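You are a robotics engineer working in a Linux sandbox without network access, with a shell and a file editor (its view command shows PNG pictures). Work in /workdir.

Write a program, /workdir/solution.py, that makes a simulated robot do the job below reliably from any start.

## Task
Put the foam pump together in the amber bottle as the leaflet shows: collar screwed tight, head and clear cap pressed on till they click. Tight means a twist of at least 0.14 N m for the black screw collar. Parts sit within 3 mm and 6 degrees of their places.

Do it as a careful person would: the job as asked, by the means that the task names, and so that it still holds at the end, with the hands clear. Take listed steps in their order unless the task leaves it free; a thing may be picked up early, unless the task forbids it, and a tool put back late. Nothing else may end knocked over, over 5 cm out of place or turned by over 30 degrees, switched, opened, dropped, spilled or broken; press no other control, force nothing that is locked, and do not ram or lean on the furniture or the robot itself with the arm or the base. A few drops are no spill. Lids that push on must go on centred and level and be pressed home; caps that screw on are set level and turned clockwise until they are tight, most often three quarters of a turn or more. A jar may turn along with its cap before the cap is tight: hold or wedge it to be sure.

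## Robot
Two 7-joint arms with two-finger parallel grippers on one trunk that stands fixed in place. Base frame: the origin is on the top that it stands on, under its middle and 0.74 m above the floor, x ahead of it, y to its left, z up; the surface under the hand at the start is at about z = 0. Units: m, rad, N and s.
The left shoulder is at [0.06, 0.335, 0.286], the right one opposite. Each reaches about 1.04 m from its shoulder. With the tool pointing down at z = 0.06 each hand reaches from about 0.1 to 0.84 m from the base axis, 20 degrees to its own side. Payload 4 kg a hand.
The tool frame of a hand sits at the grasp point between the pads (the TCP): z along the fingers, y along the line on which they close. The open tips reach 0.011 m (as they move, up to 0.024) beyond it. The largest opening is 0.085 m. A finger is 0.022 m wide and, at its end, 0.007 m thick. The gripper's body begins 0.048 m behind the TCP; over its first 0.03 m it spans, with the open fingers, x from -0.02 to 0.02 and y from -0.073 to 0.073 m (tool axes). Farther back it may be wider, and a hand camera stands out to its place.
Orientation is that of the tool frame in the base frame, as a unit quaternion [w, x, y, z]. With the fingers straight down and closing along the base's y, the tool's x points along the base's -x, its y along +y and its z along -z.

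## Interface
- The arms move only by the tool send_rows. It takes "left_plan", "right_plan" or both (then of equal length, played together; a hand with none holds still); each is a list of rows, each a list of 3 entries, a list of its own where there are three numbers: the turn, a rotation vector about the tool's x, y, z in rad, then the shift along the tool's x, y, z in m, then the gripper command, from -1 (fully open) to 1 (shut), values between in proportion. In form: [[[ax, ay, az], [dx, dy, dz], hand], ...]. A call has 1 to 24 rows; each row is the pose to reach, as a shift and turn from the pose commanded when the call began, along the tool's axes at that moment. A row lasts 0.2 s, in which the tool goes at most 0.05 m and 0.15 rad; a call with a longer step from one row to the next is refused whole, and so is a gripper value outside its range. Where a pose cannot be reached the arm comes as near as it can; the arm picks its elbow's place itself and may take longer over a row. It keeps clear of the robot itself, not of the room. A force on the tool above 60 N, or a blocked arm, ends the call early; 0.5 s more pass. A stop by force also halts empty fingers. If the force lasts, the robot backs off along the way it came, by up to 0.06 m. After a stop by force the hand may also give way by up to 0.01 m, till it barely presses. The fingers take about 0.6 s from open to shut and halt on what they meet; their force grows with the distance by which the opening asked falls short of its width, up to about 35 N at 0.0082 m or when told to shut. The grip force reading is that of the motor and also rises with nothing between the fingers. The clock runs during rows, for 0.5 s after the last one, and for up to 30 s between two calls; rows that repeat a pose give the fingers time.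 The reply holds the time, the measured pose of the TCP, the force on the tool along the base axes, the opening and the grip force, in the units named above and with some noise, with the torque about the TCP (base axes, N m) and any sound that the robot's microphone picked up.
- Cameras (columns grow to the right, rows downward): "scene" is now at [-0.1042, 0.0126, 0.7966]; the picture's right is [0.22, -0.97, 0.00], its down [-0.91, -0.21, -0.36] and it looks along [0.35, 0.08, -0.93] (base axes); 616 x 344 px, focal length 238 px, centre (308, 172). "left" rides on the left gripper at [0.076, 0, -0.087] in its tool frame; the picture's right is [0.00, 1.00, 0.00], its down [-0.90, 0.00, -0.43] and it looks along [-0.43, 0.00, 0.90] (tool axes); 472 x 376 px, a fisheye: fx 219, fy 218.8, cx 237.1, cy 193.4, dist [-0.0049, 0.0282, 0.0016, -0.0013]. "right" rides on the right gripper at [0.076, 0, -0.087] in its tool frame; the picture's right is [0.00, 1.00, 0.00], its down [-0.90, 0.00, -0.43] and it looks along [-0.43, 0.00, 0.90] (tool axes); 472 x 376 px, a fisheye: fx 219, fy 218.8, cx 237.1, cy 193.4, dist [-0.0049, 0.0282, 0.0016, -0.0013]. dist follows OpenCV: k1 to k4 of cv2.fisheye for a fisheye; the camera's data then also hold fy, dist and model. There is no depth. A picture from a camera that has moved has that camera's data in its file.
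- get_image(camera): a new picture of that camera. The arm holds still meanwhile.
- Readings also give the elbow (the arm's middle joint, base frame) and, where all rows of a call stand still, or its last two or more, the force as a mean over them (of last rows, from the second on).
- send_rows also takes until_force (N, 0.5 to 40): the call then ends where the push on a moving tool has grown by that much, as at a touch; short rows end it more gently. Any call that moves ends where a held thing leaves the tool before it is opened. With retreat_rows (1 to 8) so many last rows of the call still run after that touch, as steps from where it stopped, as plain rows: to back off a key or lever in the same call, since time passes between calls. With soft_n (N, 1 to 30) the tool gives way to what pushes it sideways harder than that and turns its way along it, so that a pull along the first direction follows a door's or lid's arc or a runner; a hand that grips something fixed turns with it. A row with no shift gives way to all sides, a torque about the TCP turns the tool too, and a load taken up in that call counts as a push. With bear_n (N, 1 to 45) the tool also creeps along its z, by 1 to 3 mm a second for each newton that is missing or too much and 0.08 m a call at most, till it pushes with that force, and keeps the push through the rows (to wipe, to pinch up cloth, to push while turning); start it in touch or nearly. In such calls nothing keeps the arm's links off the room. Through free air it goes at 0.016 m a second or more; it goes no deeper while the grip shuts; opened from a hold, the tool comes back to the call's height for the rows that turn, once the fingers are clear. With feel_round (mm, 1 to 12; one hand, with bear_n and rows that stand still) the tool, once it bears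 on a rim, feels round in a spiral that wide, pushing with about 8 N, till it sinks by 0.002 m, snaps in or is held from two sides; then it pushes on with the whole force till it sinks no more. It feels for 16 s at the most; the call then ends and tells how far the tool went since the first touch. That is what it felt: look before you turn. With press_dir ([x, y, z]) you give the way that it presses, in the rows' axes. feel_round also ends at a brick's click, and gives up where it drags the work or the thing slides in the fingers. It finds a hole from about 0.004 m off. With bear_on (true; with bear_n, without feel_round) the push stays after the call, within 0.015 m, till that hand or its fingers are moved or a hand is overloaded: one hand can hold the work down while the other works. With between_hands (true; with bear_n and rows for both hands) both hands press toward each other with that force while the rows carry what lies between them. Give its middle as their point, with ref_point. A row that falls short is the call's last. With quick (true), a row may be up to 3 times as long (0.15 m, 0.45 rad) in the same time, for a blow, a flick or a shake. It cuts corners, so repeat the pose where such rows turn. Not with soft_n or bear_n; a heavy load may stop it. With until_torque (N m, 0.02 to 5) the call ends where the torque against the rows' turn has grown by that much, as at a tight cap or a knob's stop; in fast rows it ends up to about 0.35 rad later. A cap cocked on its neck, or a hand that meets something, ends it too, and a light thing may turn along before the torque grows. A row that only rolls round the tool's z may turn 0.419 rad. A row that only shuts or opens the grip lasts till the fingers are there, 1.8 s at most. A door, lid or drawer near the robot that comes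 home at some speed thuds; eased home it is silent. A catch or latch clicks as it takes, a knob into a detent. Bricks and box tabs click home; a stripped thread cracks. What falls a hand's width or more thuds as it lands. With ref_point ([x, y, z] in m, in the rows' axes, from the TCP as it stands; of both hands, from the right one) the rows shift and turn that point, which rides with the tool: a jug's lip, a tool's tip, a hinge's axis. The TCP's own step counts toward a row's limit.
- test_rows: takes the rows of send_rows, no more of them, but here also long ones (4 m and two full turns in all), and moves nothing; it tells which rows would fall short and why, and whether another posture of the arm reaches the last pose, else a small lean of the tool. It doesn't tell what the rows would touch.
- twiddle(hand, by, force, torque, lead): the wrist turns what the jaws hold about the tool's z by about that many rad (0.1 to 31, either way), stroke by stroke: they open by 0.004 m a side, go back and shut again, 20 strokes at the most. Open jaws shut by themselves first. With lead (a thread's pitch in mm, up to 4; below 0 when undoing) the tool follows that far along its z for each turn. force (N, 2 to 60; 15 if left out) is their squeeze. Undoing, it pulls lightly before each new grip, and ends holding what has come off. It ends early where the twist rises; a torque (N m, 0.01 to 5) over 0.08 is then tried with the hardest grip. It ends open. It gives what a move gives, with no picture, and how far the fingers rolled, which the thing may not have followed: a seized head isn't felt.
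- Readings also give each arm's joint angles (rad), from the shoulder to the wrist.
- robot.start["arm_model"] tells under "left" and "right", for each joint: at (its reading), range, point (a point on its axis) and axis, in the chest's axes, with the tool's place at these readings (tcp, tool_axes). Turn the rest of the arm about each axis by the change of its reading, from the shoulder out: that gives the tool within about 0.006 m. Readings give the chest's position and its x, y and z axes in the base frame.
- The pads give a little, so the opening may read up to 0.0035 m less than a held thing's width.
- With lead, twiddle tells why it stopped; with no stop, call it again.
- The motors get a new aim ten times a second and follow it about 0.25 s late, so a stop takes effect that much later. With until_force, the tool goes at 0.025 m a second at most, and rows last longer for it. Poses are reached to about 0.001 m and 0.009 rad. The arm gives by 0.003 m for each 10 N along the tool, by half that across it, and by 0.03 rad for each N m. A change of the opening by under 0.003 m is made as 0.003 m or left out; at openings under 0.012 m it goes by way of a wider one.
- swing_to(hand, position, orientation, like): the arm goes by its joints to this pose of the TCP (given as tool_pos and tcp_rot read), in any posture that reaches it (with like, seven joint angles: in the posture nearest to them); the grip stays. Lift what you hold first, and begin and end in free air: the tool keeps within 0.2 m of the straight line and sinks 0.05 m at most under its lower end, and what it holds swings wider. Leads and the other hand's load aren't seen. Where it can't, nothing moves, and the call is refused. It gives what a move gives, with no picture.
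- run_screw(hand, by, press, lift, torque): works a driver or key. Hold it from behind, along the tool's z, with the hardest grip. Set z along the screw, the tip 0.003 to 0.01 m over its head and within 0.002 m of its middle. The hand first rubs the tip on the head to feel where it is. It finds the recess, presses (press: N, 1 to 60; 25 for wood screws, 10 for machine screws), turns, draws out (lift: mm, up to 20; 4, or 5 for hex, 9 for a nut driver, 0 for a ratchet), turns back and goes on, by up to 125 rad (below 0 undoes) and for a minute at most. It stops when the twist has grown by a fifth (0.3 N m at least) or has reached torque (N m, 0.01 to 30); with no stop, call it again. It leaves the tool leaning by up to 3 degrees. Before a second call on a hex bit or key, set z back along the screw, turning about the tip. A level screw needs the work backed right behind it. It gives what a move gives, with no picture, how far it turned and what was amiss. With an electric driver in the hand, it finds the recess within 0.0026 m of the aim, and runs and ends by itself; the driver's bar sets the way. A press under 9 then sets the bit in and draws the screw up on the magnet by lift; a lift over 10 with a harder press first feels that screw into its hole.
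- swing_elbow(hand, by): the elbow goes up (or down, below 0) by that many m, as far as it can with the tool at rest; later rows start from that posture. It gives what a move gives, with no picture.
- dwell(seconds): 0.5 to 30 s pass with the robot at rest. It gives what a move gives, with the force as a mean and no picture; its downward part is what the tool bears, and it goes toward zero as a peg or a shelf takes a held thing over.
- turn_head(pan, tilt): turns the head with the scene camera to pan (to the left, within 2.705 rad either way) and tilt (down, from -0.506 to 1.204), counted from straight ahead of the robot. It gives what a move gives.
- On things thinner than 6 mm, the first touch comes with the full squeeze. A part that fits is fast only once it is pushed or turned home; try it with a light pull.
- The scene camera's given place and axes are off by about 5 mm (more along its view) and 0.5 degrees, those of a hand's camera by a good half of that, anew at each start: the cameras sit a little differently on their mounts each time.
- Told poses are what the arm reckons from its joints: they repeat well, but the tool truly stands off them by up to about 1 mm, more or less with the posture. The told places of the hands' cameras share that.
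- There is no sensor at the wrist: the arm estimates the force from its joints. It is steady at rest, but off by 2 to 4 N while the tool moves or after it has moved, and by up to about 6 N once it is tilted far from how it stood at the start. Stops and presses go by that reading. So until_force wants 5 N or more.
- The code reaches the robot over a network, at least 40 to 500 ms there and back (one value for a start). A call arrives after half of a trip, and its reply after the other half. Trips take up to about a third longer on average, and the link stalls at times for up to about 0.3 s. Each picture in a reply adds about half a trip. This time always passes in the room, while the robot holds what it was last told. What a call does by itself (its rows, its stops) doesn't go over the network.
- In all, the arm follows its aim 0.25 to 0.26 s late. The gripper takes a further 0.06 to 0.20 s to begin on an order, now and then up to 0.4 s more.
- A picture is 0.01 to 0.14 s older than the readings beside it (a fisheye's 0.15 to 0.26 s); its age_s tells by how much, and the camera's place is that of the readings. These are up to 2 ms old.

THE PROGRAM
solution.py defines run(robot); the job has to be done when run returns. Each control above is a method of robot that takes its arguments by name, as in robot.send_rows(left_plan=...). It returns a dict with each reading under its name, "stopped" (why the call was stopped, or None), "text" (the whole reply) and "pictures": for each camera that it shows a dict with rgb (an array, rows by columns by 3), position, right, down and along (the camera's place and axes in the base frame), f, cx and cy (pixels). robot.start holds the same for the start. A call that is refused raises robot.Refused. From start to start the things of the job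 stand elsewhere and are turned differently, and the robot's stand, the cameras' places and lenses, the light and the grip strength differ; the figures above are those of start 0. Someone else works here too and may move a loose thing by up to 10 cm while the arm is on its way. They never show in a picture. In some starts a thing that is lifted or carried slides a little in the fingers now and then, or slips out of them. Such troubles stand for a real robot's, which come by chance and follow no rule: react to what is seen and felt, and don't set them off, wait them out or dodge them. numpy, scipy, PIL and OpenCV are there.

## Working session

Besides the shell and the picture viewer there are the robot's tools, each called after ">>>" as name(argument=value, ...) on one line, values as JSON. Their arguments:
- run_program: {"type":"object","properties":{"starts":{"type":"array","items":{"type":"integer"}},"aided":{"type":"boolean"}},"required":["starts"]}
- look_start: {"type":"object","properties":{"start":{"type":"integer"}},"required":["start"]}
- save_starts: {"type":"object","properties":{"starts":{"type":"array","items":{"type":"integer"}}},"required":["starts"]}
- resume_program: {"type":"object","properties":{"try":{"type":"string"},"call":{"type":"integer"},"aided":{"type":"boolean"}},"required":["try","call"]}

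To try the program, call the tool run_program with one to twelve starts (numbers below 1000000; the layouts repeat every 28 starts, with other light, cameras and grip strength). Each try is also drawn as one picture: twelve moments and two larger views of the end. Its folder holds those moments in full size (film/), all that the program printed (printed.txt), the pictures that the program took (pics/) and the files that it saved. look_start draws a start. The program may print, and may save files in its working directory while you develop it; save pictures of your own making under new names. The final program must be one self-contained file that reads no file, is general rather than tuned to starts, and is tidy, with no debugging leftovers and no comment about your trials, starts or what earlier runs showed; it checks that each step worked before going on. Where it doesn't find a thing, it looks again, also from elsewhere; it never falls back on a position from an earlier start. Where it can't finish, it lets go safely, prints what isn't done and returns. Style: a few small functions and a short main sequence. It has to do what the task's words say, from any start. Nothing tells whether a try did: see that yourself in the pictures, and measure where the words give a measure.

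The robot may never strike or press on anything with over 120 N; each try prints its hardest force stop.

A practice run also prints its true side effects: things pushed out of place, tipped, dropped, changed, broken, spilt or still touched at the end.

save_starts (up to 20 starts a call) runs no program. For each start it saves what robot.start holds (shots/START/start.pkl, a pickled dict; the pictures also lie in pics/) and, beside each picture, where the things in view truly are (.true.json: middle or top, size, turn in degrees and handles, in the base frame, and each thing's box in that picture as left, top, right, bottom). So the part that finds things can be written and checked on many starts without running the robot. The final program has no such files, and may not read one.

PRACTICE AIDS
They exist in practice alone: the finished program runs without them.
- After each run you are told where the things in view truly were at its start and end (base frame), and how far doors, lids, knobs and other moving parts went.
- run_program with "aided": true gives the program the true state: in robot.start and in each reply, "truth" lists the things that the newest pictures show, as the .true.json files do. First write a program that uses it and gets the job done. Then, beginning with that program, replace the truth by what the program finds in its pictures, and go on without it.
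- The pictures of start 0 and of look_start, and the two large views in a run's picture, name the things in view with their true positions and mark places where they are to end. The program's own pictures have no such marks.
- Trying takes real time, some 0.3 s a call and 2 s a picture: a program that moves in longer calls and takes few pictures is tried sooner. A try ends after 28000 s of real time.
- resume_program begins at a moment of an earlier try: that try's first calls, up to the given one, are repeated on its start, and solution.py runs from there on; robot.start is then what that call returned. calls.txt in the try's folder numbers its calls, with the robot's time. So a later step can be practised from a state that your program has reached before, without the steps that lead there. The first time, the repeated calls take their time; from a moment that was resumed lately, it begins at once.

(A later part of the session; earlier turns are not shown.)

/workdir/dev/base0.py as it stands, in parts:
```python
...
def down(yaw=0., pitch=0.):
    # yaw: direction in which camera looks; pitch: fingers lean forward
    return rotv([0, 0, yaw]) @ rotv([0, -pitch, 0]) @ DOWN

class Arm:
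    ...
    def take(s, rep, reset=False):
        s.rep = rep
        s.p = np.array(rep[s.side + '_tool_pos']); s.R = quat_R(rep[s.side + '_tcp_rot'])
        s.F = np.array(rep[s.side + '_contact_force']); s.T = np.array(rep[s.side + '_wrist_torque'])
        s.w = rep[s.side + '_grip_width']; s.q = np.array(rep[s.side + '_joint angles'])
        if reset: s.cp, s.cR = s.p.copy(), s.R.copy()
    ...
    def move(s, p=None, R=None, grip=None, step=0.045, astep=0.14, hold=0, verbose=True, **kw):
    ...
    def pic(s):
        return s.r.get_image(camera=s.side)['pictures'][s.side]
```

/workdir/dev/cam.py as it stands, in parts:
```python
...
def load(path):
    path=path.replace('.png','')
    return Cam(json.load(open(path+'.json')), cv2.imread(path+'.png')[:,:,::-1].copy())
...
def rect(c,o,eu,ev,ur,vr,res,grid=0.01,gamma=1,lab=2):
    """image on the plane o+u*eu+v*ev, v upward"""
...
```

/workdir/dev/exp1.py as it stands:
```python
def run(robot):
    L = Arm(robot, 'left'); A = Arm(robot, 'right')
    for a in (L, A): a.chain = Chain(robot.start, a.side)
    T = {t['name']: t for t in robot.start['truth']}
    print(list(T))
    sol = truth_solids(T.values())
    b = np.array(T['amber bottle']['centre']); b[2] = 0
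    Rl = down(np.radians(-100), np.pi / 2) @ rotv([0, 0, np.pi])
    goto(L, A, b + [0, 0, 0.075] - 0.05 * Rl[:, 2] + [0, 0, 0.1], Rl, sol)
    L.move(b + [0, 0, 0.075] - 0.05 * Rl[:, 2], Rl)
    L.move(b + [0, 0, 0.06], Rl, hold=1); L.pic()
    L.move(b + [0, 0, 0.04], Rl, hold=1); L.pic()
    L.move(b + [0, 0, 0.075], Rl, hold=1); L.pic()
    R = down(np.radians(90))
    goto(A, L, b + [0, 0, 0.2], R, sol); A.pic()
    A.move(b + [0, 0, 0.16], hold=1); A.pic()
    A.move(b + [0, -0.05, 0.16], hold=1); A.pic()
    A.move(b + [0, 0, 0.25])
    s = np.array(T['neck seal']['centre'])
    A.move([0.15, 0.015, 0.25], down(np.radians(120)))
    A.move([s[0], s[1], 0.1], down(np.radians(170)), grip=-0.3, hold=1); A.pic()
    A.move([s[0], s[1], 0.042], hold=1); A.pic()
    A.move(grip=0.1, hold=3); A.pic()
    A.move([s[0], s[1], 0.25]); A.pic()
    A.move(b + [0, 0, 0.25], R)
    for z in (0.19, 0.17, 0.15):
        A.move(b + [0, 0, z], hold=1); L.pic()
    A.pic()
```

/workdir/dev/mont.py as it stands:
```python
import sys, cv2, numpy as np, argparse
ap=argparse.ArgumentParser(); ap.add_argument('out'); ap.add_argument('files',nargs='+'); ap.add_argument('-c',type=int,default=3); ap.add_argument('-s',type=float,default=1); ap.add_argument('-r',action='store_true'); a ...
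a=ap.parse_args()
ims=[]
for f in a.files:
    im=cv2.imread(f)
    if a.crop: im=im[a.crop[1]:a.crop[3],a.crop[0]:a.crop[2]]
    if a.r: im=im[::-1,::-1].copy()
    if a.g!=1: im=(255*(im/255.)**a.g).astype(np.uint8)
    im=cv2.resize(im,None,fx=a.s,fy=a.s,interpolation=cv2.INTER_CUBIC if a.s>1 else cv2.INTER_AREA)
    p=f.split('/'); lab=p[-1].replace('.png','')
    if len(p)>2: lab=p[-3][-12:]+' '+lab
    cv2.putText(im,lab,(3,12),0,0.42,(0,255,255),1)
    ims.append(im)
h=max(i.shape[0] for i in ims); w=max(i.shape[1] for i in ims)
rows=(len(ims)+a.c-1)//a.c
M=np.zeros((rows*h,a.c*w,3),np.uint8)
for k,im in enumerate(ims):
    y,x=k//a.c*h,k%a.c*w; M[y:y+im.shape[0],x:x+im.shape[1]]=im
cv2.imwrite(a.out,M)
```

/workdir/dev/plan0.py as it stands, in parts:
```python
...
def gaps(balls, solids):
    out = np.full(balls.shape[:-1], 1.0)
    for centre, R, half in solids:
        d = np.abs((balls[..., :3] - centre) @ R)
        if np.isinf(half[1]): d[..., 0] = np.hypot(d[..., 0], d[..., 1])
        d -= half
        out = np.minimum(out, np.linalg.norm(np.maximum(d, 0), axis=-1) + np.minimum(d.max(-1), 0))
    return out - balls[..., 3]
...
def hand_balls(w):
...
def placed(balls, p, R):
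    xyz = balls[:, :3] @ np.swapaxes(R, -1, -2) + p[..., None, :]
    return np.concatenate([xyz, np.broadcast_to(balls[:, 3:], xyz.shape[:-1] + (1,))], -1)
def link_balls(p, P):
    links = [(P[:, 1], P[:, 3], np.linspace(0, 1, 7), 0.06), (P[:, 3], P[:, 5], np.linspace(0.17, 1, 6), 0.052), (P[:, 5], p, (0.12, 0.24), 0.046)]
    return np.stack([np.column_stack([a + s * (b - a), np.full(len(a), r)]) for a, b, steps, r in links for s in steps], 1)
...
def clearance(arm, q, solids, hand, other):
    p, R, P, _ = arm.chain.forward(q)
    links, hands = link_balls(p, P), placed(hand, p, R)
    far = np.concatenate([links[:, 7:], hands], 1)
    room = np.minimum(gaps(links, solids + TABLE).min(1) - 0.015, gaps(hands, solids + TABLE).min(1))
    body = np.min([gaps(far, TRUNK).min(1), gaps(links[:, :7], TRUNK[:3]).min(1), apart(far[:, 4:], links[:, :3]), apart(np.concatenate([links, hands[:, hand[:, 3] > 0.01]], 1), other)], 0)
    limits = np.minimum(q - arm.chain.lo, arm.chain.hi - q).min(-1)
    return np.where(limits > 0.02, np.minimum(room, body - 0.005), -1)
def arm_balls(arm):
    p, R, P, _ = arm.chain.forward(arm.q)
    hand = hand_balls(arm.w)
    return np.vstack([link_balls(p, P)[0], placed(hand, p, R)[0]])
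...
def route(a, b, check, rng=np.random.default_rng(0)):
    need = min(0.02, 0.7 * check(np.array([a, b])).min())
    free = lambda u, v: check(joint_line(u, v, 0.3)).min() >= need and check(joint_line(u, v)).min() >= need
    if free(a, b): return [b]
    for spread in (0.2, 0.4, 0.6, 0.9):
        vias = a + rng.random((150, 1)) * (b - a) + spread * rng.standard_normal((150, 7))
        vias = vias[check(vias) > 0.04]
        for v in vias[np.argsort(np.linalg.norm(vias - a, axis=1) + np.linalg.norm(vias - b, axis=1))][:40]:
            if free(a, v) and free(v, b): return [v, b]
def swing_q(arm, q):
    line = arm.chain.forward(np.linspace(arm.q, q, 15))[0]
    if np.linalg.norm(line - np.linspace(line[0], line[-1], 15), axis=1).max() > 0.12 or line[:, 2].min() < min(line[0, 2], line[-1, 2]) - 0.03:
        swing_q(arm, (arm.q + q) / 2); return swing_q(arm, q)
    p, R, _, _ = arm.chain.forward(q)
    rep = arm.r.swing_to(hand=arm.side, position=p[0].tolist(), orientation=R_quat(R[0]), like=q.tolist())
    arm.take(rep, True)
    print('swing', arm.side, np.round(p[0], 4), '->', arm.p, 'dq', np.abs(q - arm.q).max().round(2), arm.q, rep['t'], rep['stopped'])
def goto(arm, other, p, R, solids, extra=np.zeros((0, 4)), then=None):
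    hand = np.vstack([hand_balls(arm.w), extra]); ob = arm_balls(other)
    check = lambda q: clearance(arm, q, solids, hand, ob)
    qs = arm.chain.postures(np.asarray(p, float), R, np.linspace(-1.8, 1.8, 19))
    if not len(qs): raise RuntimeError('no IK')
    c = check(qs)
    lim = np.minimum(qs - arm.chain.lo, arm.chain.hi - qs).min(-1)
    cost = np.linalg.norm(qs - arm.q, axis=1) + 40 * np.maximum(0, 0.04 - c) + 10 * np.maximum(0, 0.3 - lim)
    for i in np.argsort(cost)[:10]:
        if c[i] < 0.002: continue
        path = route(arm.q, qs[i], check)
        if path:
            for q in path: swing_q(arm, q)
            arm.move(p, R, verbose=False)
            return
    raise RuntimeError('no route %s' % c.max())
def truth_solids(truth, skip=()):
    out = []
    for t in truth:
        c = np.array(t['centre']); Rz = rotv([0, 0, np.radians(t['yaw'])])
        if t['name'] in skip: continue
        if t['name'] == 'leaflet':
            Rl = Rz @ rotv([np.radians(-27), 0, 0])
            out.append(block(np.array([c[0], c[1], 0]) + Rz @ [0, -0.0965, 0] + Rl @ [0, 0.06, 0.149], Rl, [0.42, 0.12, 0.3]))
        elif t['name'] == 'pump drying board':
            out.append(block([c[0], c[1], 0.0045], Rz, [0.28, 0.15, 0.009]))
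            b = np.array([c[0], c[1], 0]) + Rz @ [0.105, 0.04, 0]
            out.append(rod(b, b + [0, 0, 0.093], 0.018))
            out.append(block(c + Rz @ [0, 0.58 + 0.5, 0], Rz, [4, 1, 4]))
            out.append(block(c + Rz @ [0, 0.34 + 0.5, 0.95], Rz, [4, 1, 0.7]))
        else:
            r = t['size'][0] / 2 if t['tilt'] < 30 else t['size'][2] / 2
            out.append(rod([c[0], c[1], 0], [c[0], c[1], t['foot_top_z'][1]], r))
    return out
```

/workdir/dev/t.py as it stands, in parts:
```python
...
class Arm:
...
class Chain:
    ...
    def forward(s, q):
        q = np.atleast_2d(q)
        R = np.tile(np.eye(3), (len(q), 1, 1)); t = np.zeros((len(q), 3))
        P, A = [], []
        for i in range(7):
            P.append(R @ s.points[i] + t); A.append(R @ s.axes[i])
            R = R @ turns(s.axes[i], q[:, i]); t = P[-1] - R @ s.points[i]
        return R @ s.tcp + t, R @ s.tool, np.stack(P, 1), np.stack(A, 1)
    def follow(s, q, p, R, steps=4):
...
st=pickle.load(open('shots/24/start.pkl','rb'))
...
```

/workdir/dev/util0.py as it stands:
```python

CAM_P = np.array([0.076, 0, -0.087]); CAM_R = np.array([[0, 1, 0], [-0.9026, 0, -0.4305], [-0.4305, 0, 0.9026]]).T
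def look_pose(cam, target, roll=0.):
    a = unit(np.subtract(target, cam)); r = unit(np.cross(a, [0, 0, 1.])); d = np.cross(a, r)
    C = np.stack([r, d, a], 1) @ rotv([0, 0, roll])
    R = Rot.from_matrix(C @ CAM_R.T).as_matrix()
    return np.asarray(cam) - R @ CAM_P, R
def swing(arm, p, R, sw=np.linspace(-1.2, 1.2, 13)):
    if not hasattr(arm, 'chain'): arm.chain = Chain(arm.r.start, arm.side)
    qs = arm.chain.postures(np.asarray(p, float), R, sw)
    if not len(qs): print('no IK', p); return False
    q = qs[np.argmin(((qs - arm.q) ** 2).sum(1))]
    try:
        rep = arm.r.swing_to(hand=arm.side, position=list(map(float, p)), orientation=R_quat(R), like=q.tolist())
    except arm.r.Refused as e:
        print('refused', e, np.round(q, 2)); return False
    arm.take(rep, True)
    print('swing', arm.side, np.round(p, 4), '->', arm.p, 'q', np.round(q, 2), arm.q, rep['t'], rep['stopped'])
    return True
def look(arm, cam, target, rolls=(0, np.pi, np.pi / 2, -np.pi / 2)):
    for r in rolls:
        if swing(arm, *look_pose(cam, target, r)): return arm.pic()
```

>>> run_program(starts=[24], aided=true)

```text
start 24: the program crashed; ended at 0 s after 0 calls; force stops 0; side effects: none; picture: runs/006_start24/film.png
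truly, at the start (base frame, m): amber bottle middle [0.199, 0.166, 0.057], turned -102.0 degrees; neck seal middle [0.112, 0.015, 0.026], turned -90.0 degrees; pump barrel middle [0.192, -0.195, 0.072], turned -90.0 degrees; pump spring middle [0.112, -0.055, 0.035], turned -90.0 degrees; teal piston middle [0.172, 0.005, 0.035], turned -25.0 degrees; yellow gauze insert middle [0.112, -0.125, 0.031], turned -90.0 degrees; black screw collar middle [0.192, -0.055, 0.028], turned -90.0 degrees; white pump head middle [0.032, -0.241, 0.011], turned -141.0 degrees; clear dust cap middle [0.192, -0.125, 0.036], turned -90.0 degrees; leaflet middle [0.414, 0.129, 0.133], turned -81.0 degrees; pump drying board middle [0.152, -0.09, 0.047], turned -90.0 degrees
truly, at the end (base frame, m): amber bottle middle [0.199, 0.166, 0.057], turned -102.0 degrees; neck seal middle [0.112, 0.015, 0.026], turned -90.0 degrees; pump barrel middle [0.192, -0.195, 0.072], turned -90.0 degrees; pump spring middle [0.112, -0.055, 0.035], turned -90.0 degrees; teal piston middle [0.172, 0.005, 0.035], turned -25.0 degrees; yellow gauze insert middle [0.112, -0.125, 0.031], turned -90.0 degrees; black screw collar middle [0.192, -0.055, 0.028], turned -90.0 degrees; white pump head middle [0.032, -0.241, 0.011], turned -141.0 degrees; clear dust cap middle [0.192, -0.125, 0.036], turned -90.0 degrees; leaflet middle [0.414, 0.129, 0.133], turned -81.0 degrees; pump drying board middle [0.152, -0.09, 0.047], turned -90.0 degrees
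['amber bottle', 'neck seal', 'pump barrel', 'pump spring', 'teal piston', 'yellow gauze insert', 'black screw collar', 'white pump head', 'clear dust cap', 'leaflet', 'pump drying board']
Traceback (most recent call last):
  File "solution.py", line 239, in run
    goto(L, A, b + [0, 0, 0.075] - 0.05 * Rl[:, 2] + [0, 0, 0.1], Rl, sol)
    ~~~~^^^^^^^^^^^^^^^^^^^^^^^^^^^^^^^^^^^^^^^^^^^^^^^^^^^^^^^^^^^^^^^^^^
  File "solution.py", line 211, in goto
    raise RuntimeError('no route %s' % c.max())
RuntimeError: no route 0.03434057407362604
```

```bash
cd /workdir; cat > dev/mock0.py <<'EOF'
import sys, pickle, json, runpy, numpy as np
G = runpy.run_path('solution.py')
class Mock:
    class Refused(Exception): pass
    def __init__(s, n):
        s.start = pickle.load(open(f'shots/{n}/start.pkl', 'rb'))
        tr = {}
        for c in ('scene','left','right'):
            for t in json.load(open(f'shots/{n}/pics/000_{c}.true.json'))['things']: tr[t['name']] = t
        s.start['truth'] = list(tr.values())
        s.ch = {a: G['Chain'](s.start, a) for a in ('left', 'right')}
        s.st = dict(s.start)
    def setq(s, a, q):
        p, R, _, _ = s.ch[a].forward(q)
        s.st[a + '_joint angles'] = list(np.round(q,3)); s.st[a + '_tool_pos'] = list(np.round(p[0],4)); s.st[a + '_tcp_rot'] = G['R_quat'](R[0])
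    def send_rows(s, **kw):
        for a in ('left', 'right'):
            if a + '_plan' not in kw: continue
            q = np.array(s.st[a + '_joint angles']); p, R, _, _ = s.ch[a].forward(q)
            for rv, d, g in kw[a + '_plan']:
                qq, e = s.ch[a].follow(q, p[0] + R[0] @ d, R[0] @ G['rotv'](rv)); q = qq[0]
                if e[0] > 1e-3 or (q < s.ch[a].lo).any() or (q > s.ch[a].hi).any(): print('MOCK: limit', a, np.round(q, 2), e)
            s.setq(a, q); s.st[a + '_grip_width'] = 0.085 * (1 - g) / 2
        return dict(s.st)
    def swing_to(s, hand, position, orientation, like):
        s.setq(hand, np.array(like)); return dict(s.st)
    def get_image(s, camera): return dict(s.st)
    def __getattr__(s, n): return lambda **kw: dict(s.st)
G['run'](Mock(int(sys.argv[1])))
EOF
cat dev/base0.py dev/kin0.py dev/util0.py dev/plan0.py > dev/t.py; cat >> dev/t.py <<'EOF'
np.set_printoptions(precision=3,suppress=True,linewidth=150)
class R0: start=pickle.load(open('shots/24/start.pkl','rb'))
L=Arm(R0,'left');A=Arm(R0,'right')
for a in (L,A): a.chain=Chain(R0.start,a.side)
sol=truth_solids(json.load(open('shots/24/pics/000_scene.true.json'))['things'])
print(clearance(L,L.q[None],sol,hand_balls(L.w),arm_balls(A)))
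p,R,P,_=L.chain.forward(L.q)
print([gaps(placed(hand_balls(L.w),p,R),[s]).min().round(3) for s in sol])
print([gaps(link_balls(p,P),[s]).min().round(3) for s in sol])
EOF
python3 dev/t.py
```

```text
[-0.009]
[np.float64(0.277), np.float64(0.408), np.float64(0.383), np.float64(0.416), np.float64(0.352), np.float64(0.455), np.float64(0.356), np.float64(0.566), np.float64(0.375), np.float64(0.032), np.float64(0.356), np.float64(0.402), np.float64(0.223), np.float64(0.106)]
[np.float64(0.198), np.float64(0.338), np.float64(0.489), np.float64(0.389), np.float64(0.346), np.float64(0.46), np.float64(0.396), np.float64(0.558), np.float64(0.447), np.float64(0.232), np.float64(0.338), np.float64(0.503), np.float64(0.238), np.float64(0.006)]
```

```bash
cd /workdir; sed -i 's/need = min(0.02, 0.7 \* check(np.array(\[a, b\])).min())/need = min(0.02, check(np.array([a, b])).min() - 0.002)/; s/\[0, 0.34 + 0.5, 0.95\]/[0, 0.36 + 0.5, 0.97]/' dev/plan0.py; cat dev/base0.py dev/kin0.py dev/util0.py dev/plan0.py dev/exp1.py > solution.py; time python3 dev/mock0.py 24 | cut -c1-200
```

```text
['amber bottle', 'neck seal', 'pump barrel', 'pump spring', 'teal piston', 'yellow gauze insert', 'black screw collar', 'white pump head', 'clear dust cap', 'leaflet', 'pump drying board']
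swing left [0.36   0.4142 0.3492] -> [0.36   0.4142 0.3492] dq 0.0 [-0.053  0.026 -0.194  1.789  0.426  1.44   1.662] 0.0 None
swing left [0.2294 0.3519 0.1317] -> [0.2294 0.3519 0.1317] dq 0.0 [-0.631  0.64  -0.381  2.065  0.017  1.222  2.226] 0.0 None
swing left [0.2077 0.2152 0.175 ] -> [0.2077 0.2152 0.175 ] dq 0.0 [-1.208  1.254 -0.568  2.341 -0.392  1.004  2.789] 0.0 None
left move [0.2077 0.2152 0.075 ] -> [0.2074 0.2152 0.0749] F [-0.1  0.2  0. ] T [ 0.01  0.01 -0.01] w 0.085 q [-1.168  1.509 -0.445  2.184 -0.29   0.935  2.86 ] t 0.0 None ['scene', 'right', 'left']
left move [0.199 0.166 0.06 ] -> [0.1987 0.1658 0.0602] F [-0.1  0.2  0. ] T [ 0.01  0.01 -0.01] w 0.085 q [-1.119  1.634 -0.473  2.246 -0.327  0.739  2.902] t 0.0 None ['scene', 'right', 'left']
left move [0.199 0.166 0.04 ] -> [0.1988 0.1658 0.0399] F [-0.1  0.2  0. ] T [ 0.01  0.01 -0.01] w 0.085 q [-1.114  1.675 -0.451  2.201 -0.31   0.747  2.913] t 0.0 None ['scene', 'right', 'left']
left move [0.199 0.166 0.075] -> [0.199  0.1659 0.0748] F [-0.1  0.2  0. ] T [ 0.01  0.01 -0.01] w 0.085 q [-1.123  1.602 -0.492  2.278 -0.34   0.734  2.893] t 0.0 None ['scene', 'right', 'left']
swing right [0.199 0.166 0.2  ] -> [0.199 0.166 0.2  ] dq 0.0 [ 0.699  0.943 -1.305  1.395  0.903  1.464  2.743] 0.0 None
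right move [0.199 0.166 0.16 ] -> [0.1987 0.1659 0.1601] F [0.1 0.  0. ] T [0.   0.01 0.  ] w 0.085 q [ 0.699  0.99  -1.271  1.457  0.948  1.387  2.707] t 0.0 None ['scene', 'right', 'left']
right move [0.199 0.116 0.16 ] -> [0.1987 0.1159 0.1601] F [0.1 0.  0. ] T [0.   0.01 0.  ] w 0.085 q [ 0.586  0.936 -1.314  1.635  0.931  1.327  2.659] t 0.0 None ['scene', 'right', 'left']
right move [0.199 0.166 0.25 ] -> [0.1986 0.1658 0.2498] F [0.1 0.  0. ] T [0.   0.01 0.  ] w 0.085 q [ 0.71   0.889 -1.336  1.299  0.855  1.567  2.79 ] t 0.0 None ['scene', 'right', 'left']
right move [0.15  0.015 0.25 ] -> [0.1498 0.0147 0.25  ] F [0.1 0.  0. ] T [0.   0.01 0.  ] w 0.085 q [ 0.37   0.782 -1.676  1.827  0.781  1.464  3.042] t 0.0 None ['scene', 'right', 'left']
MOCK: limit right [ 0.4   0.83 -1.67  1.88  0.83  1.44  3.1 ] [1.3932619e-13]
MOCK: limit right [ 0.43  0.87 -1.66  1.92  0.88  1.41  3.16] [1.19253662e-13]
MOCK: limit right [ 0.46  0.92 -1.64  1.96  0.94  1.39  3.22] [1.03027601e-13]
MOCK: limit right [ 0.49  0.97 -1.63  2.    0.99  1.38  3.29] [8.98902755e-14]
MOCK: limit right [ 0.52  1.02 -1.6   2.04  1.05  1.36  3.35] [8.01916042e-14]
MOCK: limit right [ 0.55  1.06 -1.58  2.07  1.11  1.35  3.42] [7.37420697e-14]
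MOCK: limit right [ 0.58  1.11 -1.55  2.1   1.17  1.33  3.49] [7.06159314e-14]
MOCK: limit right [ 0.58  1.11 -1.55  2.1   1.17  1.33  3.49] [4.81745861e-16]
right move [0.112 0.015 0.1  ] -> [0.1117 0.014  0.1   ] F [0.1 0.  0. ] T [0.   0.01 0.  ] w 0.05525000000000001 q [ 0.579  1.112 -1.553  2.097  1.173  1.333  3.487] t 0.0 None ['scene', 'right', 'le
MOCK: limit right [ 0.6   1.16 -1.49  2.13  1.25  1.29  3.45] [1.99934917e-13]
MOCK: limit right [ 0.62  1.21 -1.43  2.15  1.33  1.26  3.41] [2.52135459e-13]
MOCK: limit right [ 0.62  1.21 -1.43  2.15  1.33  1.26  3.41] [2.97384817e-16]
right move [0.112 0.015 0.042] -> [0.1117 0.0139 0.042 ] F [0.1 0.  0. ] T [0.   0.01 0.  ] w 0.05525000000000001 q [ 0.618  1.206 -1.427  2.147  1.329  1.259  3.411] t 0.0 None ['scene', 'right', 'le
MOCK: limit right [ 0.62  1.21 -1.43  2.15  1.33  1.26  3.41] [0.]
MOCK: limit right [ 0.62  1.21 -1.43  2.15  1.33  1.26  3.41] [0.]
MOCK: limit right [ 0.62  1.21 -1.43  2.15  1.33  1.26  3.41] [0.]
MOCK: limit right [ 0.62  1.21 -1.43  2.15  1.33  1.26  3.41] [0.]
right move [0.112 0.015 0.042] -> [0.1115 0.014  0.042 ] F [0.1 0.  0. ] T [0.   0.01 0.  ] w 0.038250000000000006 q [ 0.618  1.206 -1.427  2.147  1.329  1.259  3.411] t 0.0 None ['scene', 'right', 'l
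MOCK: limit right [ 0.59  1.13 -1.51  2.11  1.21  1.3   3.47] [1.05812494e-12]
MOCK: limit right [ 0.56  1.07 -1.6   2.07  1.11  1.36  3.53] [8.23792793e-13]
MOCK: limit right [ 0.53  1.01 -1.68  2.01  1.01  1.43  3.58] [7.99611954e-13]
MOCK: limit right [ 0.51  0.95 -1.75  1.93  0.93  1.5   3.63] [8.37388338e-13]
MOCK: limit right [ 0.49  0.9  -1.81  1.85  0.86  1.58  3.68] [8.9738994e-13]
right move [0.112 0.015 0.25 ] -> [0.1117 0.0143 0.25  ] F [0.1 0.  0. ] T [0.   0.01 0.  ] w 0.038250000000000006 q [ 0.495  0.899 -1.809  1.849  0.863  1.577  3.681] t 0.0 None ['scene', 'right', 'l
MOCK: limit right [ 0.5   0.89 -1.76  1.8   0.86  1.56  3.6 ] [3.81934505e-14]
MOCK: limit right [ 0.51  0.87 -1.7   1.76  0.86  1.55  3.52] [2.6026932e-14]
MOCK: limit right [ 0.53  0.86 -1.65  1.71  0.86  1.54  3.44] [1.64541305e-14]
MOCK: limit right [ 0.55  0.86 -1.59  1.65  0.86  1.53  3.36] [1.07801439e-14]
MOCK: limit right [ 0.57  0.85 -1.54  1.6   0.85  1.53  3.27] [9.35280039e-15]
MOCK: limit right [ 0.6   0.85 -1.49  1.55  0.84  1.53  3.18] [1.32241081e-14]
MOCK: limit right [ 0.62  0.85 -1.44  1.49  0.84  1.52  3.09] [2.27135861e-14]
right move [0.199 0.166 0.25 ] -> [0.1981 0.1658 0.25  ] F [0.1 0.  0. ] T [0.   0.01 0.  ] w 0.038250000000000006 q [ 0.718  0.862 -1.286  1.3    0.815  1.54   2.816] t 0.0 None ['scene', 'right', 'l
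right move [0.199 0.166 0.19 ] -> [0.1977 0.1656 0.1898] F [0.1 0.  0. ] T [0.   0.01 0.  ] w 0.038250000000000006 q [ 0.709  0.925 -1.246  1.413  0.872  1.413  2.761] t 0.0 None ['scene', 'right', 'l
right move [0.199 0.166 0.17 ] -> [0.1976 0.1658 0.17  ] F [0.1 0.  0. ] T [0.   0.01 0.  ] w 0.038250000000000006 q [ 0.709  0.948 -1.229  1.444  0.894  1.373  2.743] t 0.0 None ['scene', 'right', 'l
right move [0.199 0.166 0.15 ] -> [0.1978 0.1658 0.15  ] F [0.1 0.  0. ] T [0.   0.01 0.  ] w 0.038250000000000006 q [ 0.711  0.972 -1.211  1.472  0.918  1.334  2.725] t 0.0 None ['scene', 'right', 'l
real	0m0.607s
user	0m0.756s
sys	0m0.056s
```

```bash
cd /workdir; python3 - <<'EOF'
s=open('dev/plan0.py').read()
s=s.replace("    arm.take(rep, True)\n    print('swing'","    arm.take(rep, True)\n    if not rep['stopped']: arm.cp, arm.cR = p[0], R[0]\n    print('swing'")
open('dev/plan0.py','w').write(s)
s=open('dev/exp1.py').read()
s=s.replace("""    A.move([0.15, 0.015, 0.25], down(np.radians(120)))
    A.move([s[0], s[1], 0.1], down(np.radians(170)), grip=-0.3, hold=1); A.pic()
    A.move([s[0], s[1], 0.042], hold=1); A.pic()""","""    A.move(grip=-0.3, hold=2)
    goto(A, L, [s[0], s[1], 0.12], down(np.radians(180)), sol); A.pic()
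    A.move([s[0], s[1], 0.0455], hold=1); A.pic()""").replace("A.move(b + [0, 0, 0.25], R)","goto(A, L, b + [0, 0, 0.25], R, sol)")
open('dev/exp1.py','w').write(s)
EOF
cat dev/base0.py dev/kin0.py dev/util0.py dev/plan0.py dev/exp1.py > solution.py; time python3 dev/mock0.py 24 | cut -c1-120 | tail -22
```

```text
swing left [0.2294 0.3519 0.1317] -> [0.2294 0.3519 0.1317] dq 0.0 [-0.631  0.64  -0.381  2.065  0.017  1.222  2.226] 0.
swing left [0.2077 0.2152 0.175 ] -> [0.2077 0.2152 0.175 ] dq 0.0 [-1.208  1.254 -0.568  2.341 -0.392  1.004  2.789] 0.
left move [0.2077 0.2152 0.075 ] -> [0.2074 0.2152 0.0749] F [-0.1  0.2  0. ] T [ 0.01  0.01 -0.01] w 0.085 q [-1.168  1
left move [0.199 0.166 0.06 ] -> [0.1987 0.1658 0.0602] F [-0.1  0.2  0. ] T [ 0.01  0.01 -0.01] w 0.085 q [-1.119  1.63
left move [0.199 0.166 0.04 ] -> [0.1988 0.1658 0.0399] F [-0.1  0.2  0. ] T [ 0.01  0.01 -0.01] w 0.085 q [-1.114  1.67
left move [0.199 0.166 0.075] -> [0.199  0.1659 0.0748] F [-0.1  0.2  0. ] T [ 0.01  0.01 -0.01] w 0.085 q [-1.123  1.60
swing right [0.199 0.166 0.2  ] -> [0.199 0.166 0.2  ] dq 0.0 [ 0.699  0.943 -1.305  1.395  0.903  1.464  2.743] 0.0 Non
right move [0.199 0.166 0.16 ] -> [0.1987 0.1659 0.1601] F [0.1 0.  0. ] T [0.   0.01 0.  ] w 0.085 q [ 0.699  0.99  -1.
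right move [0.199 0.116 0.16 ] -> [0.1987 0.1159 0.1601] F [0.1 0.  0. ] T [0.   0.01 0.  ] w 0.085 q [ 0.586  0.936 -1.
right move [0.199 0.166 0.25 ] -> [0.1986 0.1658 0.2498] F [0.1 0.  0. ] T [0.   0.01 0.  ] w 0.085 q [ 0.71   0.889 -1.
right move [0.199 0.166 0.25 ] -> [0.1986 0.1657 0.2498] F [0.1 0.  0. ] T [0.   0.01 0.  ] w 0.05525000000000001 q [ 0.
swing right [0.3218 0.2379 0.4904] -> [0.3218 0.2379 0.4904] dq 0.0 [ 0.282  0.514 -1.509  1.493  1.248  0.949  2.724] 0
swing right [0.2156 0.2515 0.6365] -> [0.2156 0.2515 0.6365] dq 0.0 [-0.146  0.138 -1.682  1.688  1.64   0.331  2.658] 0
swing right [0.0966 0.2534 0.4186] -> [0.0966 0.2534 0.4186] dq 0.0 [-0.574 -0.237 -1.855  1.882  2.033 -0.287  2.592] 0
swing right [0.112 0.015 0.12 ] -> [0.112 0.015 0.12 ] dq 0.0 [-1.002 -0.613 -2.027  2.076  2.426 -0.905  2.526] 0.0 Non
right move [0.112  0.015  0.0455] -> [0.1122 0.0148 0.0454] F [0.1 0.  0. ] T [0.   0.01 0.  ] w 0.05525000000000001 q [
right move [0.112  0.015  0.0455] -> [0.1117 0.0149 0.0455] F [0.1 0.  0. ] T [0.   0.01 0.  ] w 0.038250000000000006 q 
right move [0.112 0.015 0.25 ] -> [0.1117 0.0149 0.25  ] F [0.1 0.  0. ] T [0.   0.01 0.  ] w 0.038250000000000006 q [-0
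swing right [0.199 0.166 0.25 ] -> [0.199 0.166 0.25 ] dq 0.0 [-1.399 -0.671 -2.224  1.305  2.618 -1.411  0.717] 0.0 Non
right move [0.199 0.166 0.19 ] -> [0.199  0.1662 0.1899] F [0.1 0.  0. ] T [0.   0.01 0.  ] w 0.038250000000000006 q [-1
right move [0.199 0.166 0.17 ] -> [0.199  0.1661 0.1697] F [0.1 0.  0. ] T [0.   0.01 0.  ] w 0.038250000000000006 q [-1
right move [0.199 0.166 0.15 ] -> [0.199  0.1663 0.1499] F [0.1 0.  0. ] T [0.   0.01 0.  ] w 0.038250000000000006 q [-1
real	0m0.590s
user	0m0.746s
sys	0m0.050s
```

```bash
cd /workdir; sed -i 's/cost = np.linalg.norm(qs - arm.q, axis=1)/cost = np.linalg.norm((qs - arm.q) * [1, 1.3, 1, 1, 0.8, 1, 0.25], axis=1)/' dev/plan0.py; cat dev/base0.py dev/kin0.py dev/util0.py dev/plan0.py dev/exp1.py > solution.py; python3 dev/mock0.py 24 | cut -c1-150 | grep -v move | tail -22
```

```text
['amber bottle', 'neck seal', 'pump barrel', 'pump spring', 'teal piston', 'yellow gauze insert', 'black screw collar', 'white pump head', 'clear dust
swing left [0.36   0.4142 0.3492] -> [0.36   0.4142 0.3492] dq 0.0 [-0.053  0.026 -0.194  1.789  0.426  1.44   1.662] 0.0 None
swing left [0.2294 0.3519 0.1317] -> [0.2294 0.3519 0.1317] dq 0.0 [-0.631  0.64  -0.381  2.065  0.017  1.222  2.226] 0.0 None
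swing left [0.2077 0.2152 0.175 ] -> [0.2077 0.2152 0.175 ] dq 0.0 [-1.208  1.254 -0.568  2.341 -0.392  1.004  2.789] 0.0 None
swing right [0.199 0.166 0.2  ] -> [0.199 0.166 0.2  ] dq 0.0 [ 0.699  0.943 -1.305  1.395  0.903  1.464  2.743] 0.0 None
swing right [0.112 0.015 0.12 ] -> [0.112 0.015 0.12 ] dq 0.0 [ 0.567  0.923 -1.437  2.072  1.027  1.177 -2.484] 0.0 None
swing right [0.199 0.166 0.25 ] -> [0.199 0.166 0.25 ] dq 0.0 [ 0.697  0.99  -1.513  1.298  0.995  1.672  2.705] 0.0 None
```

>>> run_program(starts=[24], aided=true)

```text
start 24: the program ran to its end; ended at 63 s after 38 calls; force stops 0; side effects: fp seal is still touched; picture: runs/007_start24/film.png
truly, at the start (base frame, m): amber bottle middle [0.199, 0.166, 0.057], turned -102.0 degrees; neck seal middle [0.112, 0.015, 0.026], turned -90.0 degrees; pump barrel middle [0.192, -0.195, 0.072], turned -90.0 degrees; pump spring middle [0.112, -0.055, 0.035], turned -90.0 degrees; teal piston middle [0.172, 0.005, 0.035], turned -25.0 degrees; yellow gauze insert middle [0.112, -0.125, 0.031], turned -90.0 degrees; black screw collar middle [0.192, -0.055, 0.028], turned -90.0 degrees; white pump head middle [0.032, -0.241, 0.011], turned -141.0 degrees; clear dust cap middle [0.192, -0.125, 0.036], turned -90.0 degrees; leaflet middle [0.414, 0.129, 0.133], turned -81.0 degrees; pump drying board middle [0.152, -0.09, 0.047], turned -90.0 degrees
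truly, at the end (base frame, m): amber bottle middle [0.199, 0.166, 0.057], turned -102.0 degrees; neck seal middle [0.199, 0.165, 0.129], turned -180.0 degrees; pump barrel middle [0.192, -0.195, 0.072], turned -90.0 degrees; pump spring middle [0.112, -0.055, 0.035], turned -90.0 degrees; teal piston middle [0.172, 0.005, 0.035], turned -25.0 degrees; black screw collar middle [0.192, -0.055, 0.028], turned -90.0 degrees; white pump head middle [0.032, -0.241, 0.011], turned -141.0 degrees; clear dust cap middle [0.192, -0.125, 0.036], turned -90.0 degrees; leaflet middle [0.414, 0.129, 0.133], turned -81.0 degrees; pump drying board middle [0.152, -0.09, 0.047], turned -90.0 degrees
  2.653] t 11.2 None []
left move [0.199 0.166 0.04 ] -> [0.1975 0.1647 0.0491] F [ 4.4 -1.1 23.1] T [ 2.1  -0.35 -0.43] w 0.0852 q [-1.208  1.688 -0.576  2.251 -0.099  0.66   2.646] t 12.2 None []
left move [0.199 0.166 0.075] -> [0.1983 0.1659 0.0745] F [ 1.4 -0.2 -0.2] T [ 0.08 -0.24 -0.31] w 0.0852 q [-1.234  1.672 -0.604  2.278 -0.117  0.688  2.628] t 13.2 None []
swing right [0.199 0.166 0.2  ] -> [0.1989 0.1656 0.1998] dq 0.03 [ 0.7    0.923 -1.274  1.398  0.876  1.44   2.761] 16.8 None
right move [0.199 0.166 0.16 ] -> [0.1997 0.1659 0.1597] F [ 1.  -1.6  3.8] T [ 0.27  0.22 -0.01] w 0.0852 q [ 0.702  0.969 -1.236  1.459  0.918  1.36   2.728] t 18.6 None []
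right move [0.199 0.116 0.16 ] -> [0.1992 0.116  0.1601] F [ 1.9 -2.1  2.9] T [0.35 0.38 0.13] w 0.0852 q [ 0.588  0.918 -1.288  1.634  0.909  1.307  2.677] t 19.9 None []
right move [0.199 0.166 0.25 ] -> [0.1988 0.1658 0.2507] F [-0.9  0.1  1.7] T [-0.04 -0.09 -0.06] w 0.0852 q [ 0.714  0.871 -1.302  1.295  0.826  1.552  2.81 ] t 21.1 None []
right move [0.199 0.166 0.25 ] -> [0.1988 0.1658 0.2504] F [-1.   0.3  2.4] T [-0.03 -0.1  -0.07] w 0.0552 q [ 0.714  0.871 -1.302  1.297  0.826  1.55   2.81 ] t 22.6 None []
swing right [0.112 0.015 0.12 ] -> [0.1118 0.0157 0.1202] dq 0.07 [ 0.581  0.857 -1.365  2.068  0.976  1.108 -2.424] 38.5 None
right move [0.112  0.015  0.0455] -> [0.1115 0.0144 0.0455] F [-1.  -1.9  2.4] T [ 0.4  -0.1   0.03] w 0.0552 q [ 0.672  0.977 -1.19   2.143  1.192  0.977 -2.576] t 40.5 None []
right move [0.112  0.015  0.0455] -> [0.1114 0.0144 0.0455] F [-1.  -1.8  2.4] T [ 0.4  -0.12  0.04] w 0.0388 q [ 0.672  0.976 -1.192  2.143  1.192  0.977 -2.576] t 42.3 None []
right move [0.112 0.015 0.25 ] -> [0.1119 0.0145 0.25  ] F [0.1 1.1 1.6] T [-0.1   0.21 -0.08] w 0.0384 q [ 0.44   0.703 -1.625  1.85   0.717  1.393 -2.231] t 43.9 None []
swing right [0.199 0.166 0.25 ] -> [0.1984 0.1658 0.2501] dq 0.03 [ 0.695  0.972 -1.487  1.3    0.97   1.651  2.717] 59.0 None
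right move [0.199 0.166 0.19 ] -> [0.1997 0.1658 0.1894] F [ 0.3 -1.2  3.4] T [ 0.2  -0.01  0.12] w 0.0384 q [ 0.677  1.038 -1.433  1.412  1.021  1.531  2.67 ] t 60.9 None []
right move [0.199 0.166 0.17 ] -> [0.1988 0.1661 0.1702] F [ 1.  -0.1  4. ] T [0.08 0.05 0.03] w 0.0384 q [ 0.679  1.059 -1.412  1.442  1.04   1.494  2.655] t 62.0 None []
right move [0.199 0.166 0.15 ] -> [0.199  0.1657 0.15  ] F [ 0.  -0.1  1.8] T [-0.03  0.11  0.  ] w 0.0384 q [ 0.677  1.082 -1.391  1.471  1.063  1.457  2.639] t 63.0 None []
```

```bash
cd /workdir; ls runs/007_start24/pics/*.png | xargs -n1 basename | tr '\n' ' '; cat >> dev/cam.py <<'EOF'
def side(path, axis_xy, zr, res=0.00015, half=0.035, gamma=0.7, grid=0.005):
    c=load(path); o=np.array([axis_xy[0],axis_xy[1],0.]); d=o-c.p; d[2]=0; d/=np.linalg.norm(d)
    return rect(c,o,np.cross(d,[0,0,1.]),[0,0,1],(-half,half),zr,res,grid=grid,gamma=gamma)
EOF
cat > dev/t.py <<'EOF'
import sys,glob; sys.path.insert(0,'dev')
from cam import *
F=sorted(glob.glob('runs/007_start24/pics/*_left.png'))
print(F)
cv2.imwrite('pics/a.png',np.hstack([side(F[i],(0.199,0.166),(0.07,0.18)) for i in (2,3,4,6)]))
EOF
python3 dev/t.py; cd runs/007_start24/pics; python3 /workdir/dev/mont.py /workdir/pics/b.png $(ls *_right.png | sed -n '3,8p') -c 3 -s 2 --crop 90 90 390 330
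```

```text
000_left.png 000_right.png 000_scene.png 009_left.png 011_left.png 013_left.png 017_right.png 019_right.png 021_right.png 028_right.png 030_right.png 032_right.png 035_right.png 040_left.png 042_left.png 044_left.png 045_right.png ['runs/007_start24/pics/000_left.png', 'runs/007_start24/pics/009_left.png', 'runs/007_start24/pics/011_left.png', 'runs/007_start24/pics/013_left.png', 'runs/007_start24/pics/040_left.png', 'runs/007_start24/pics/042_left.png', 'runs/007_start24/pics/044_left.png']
```

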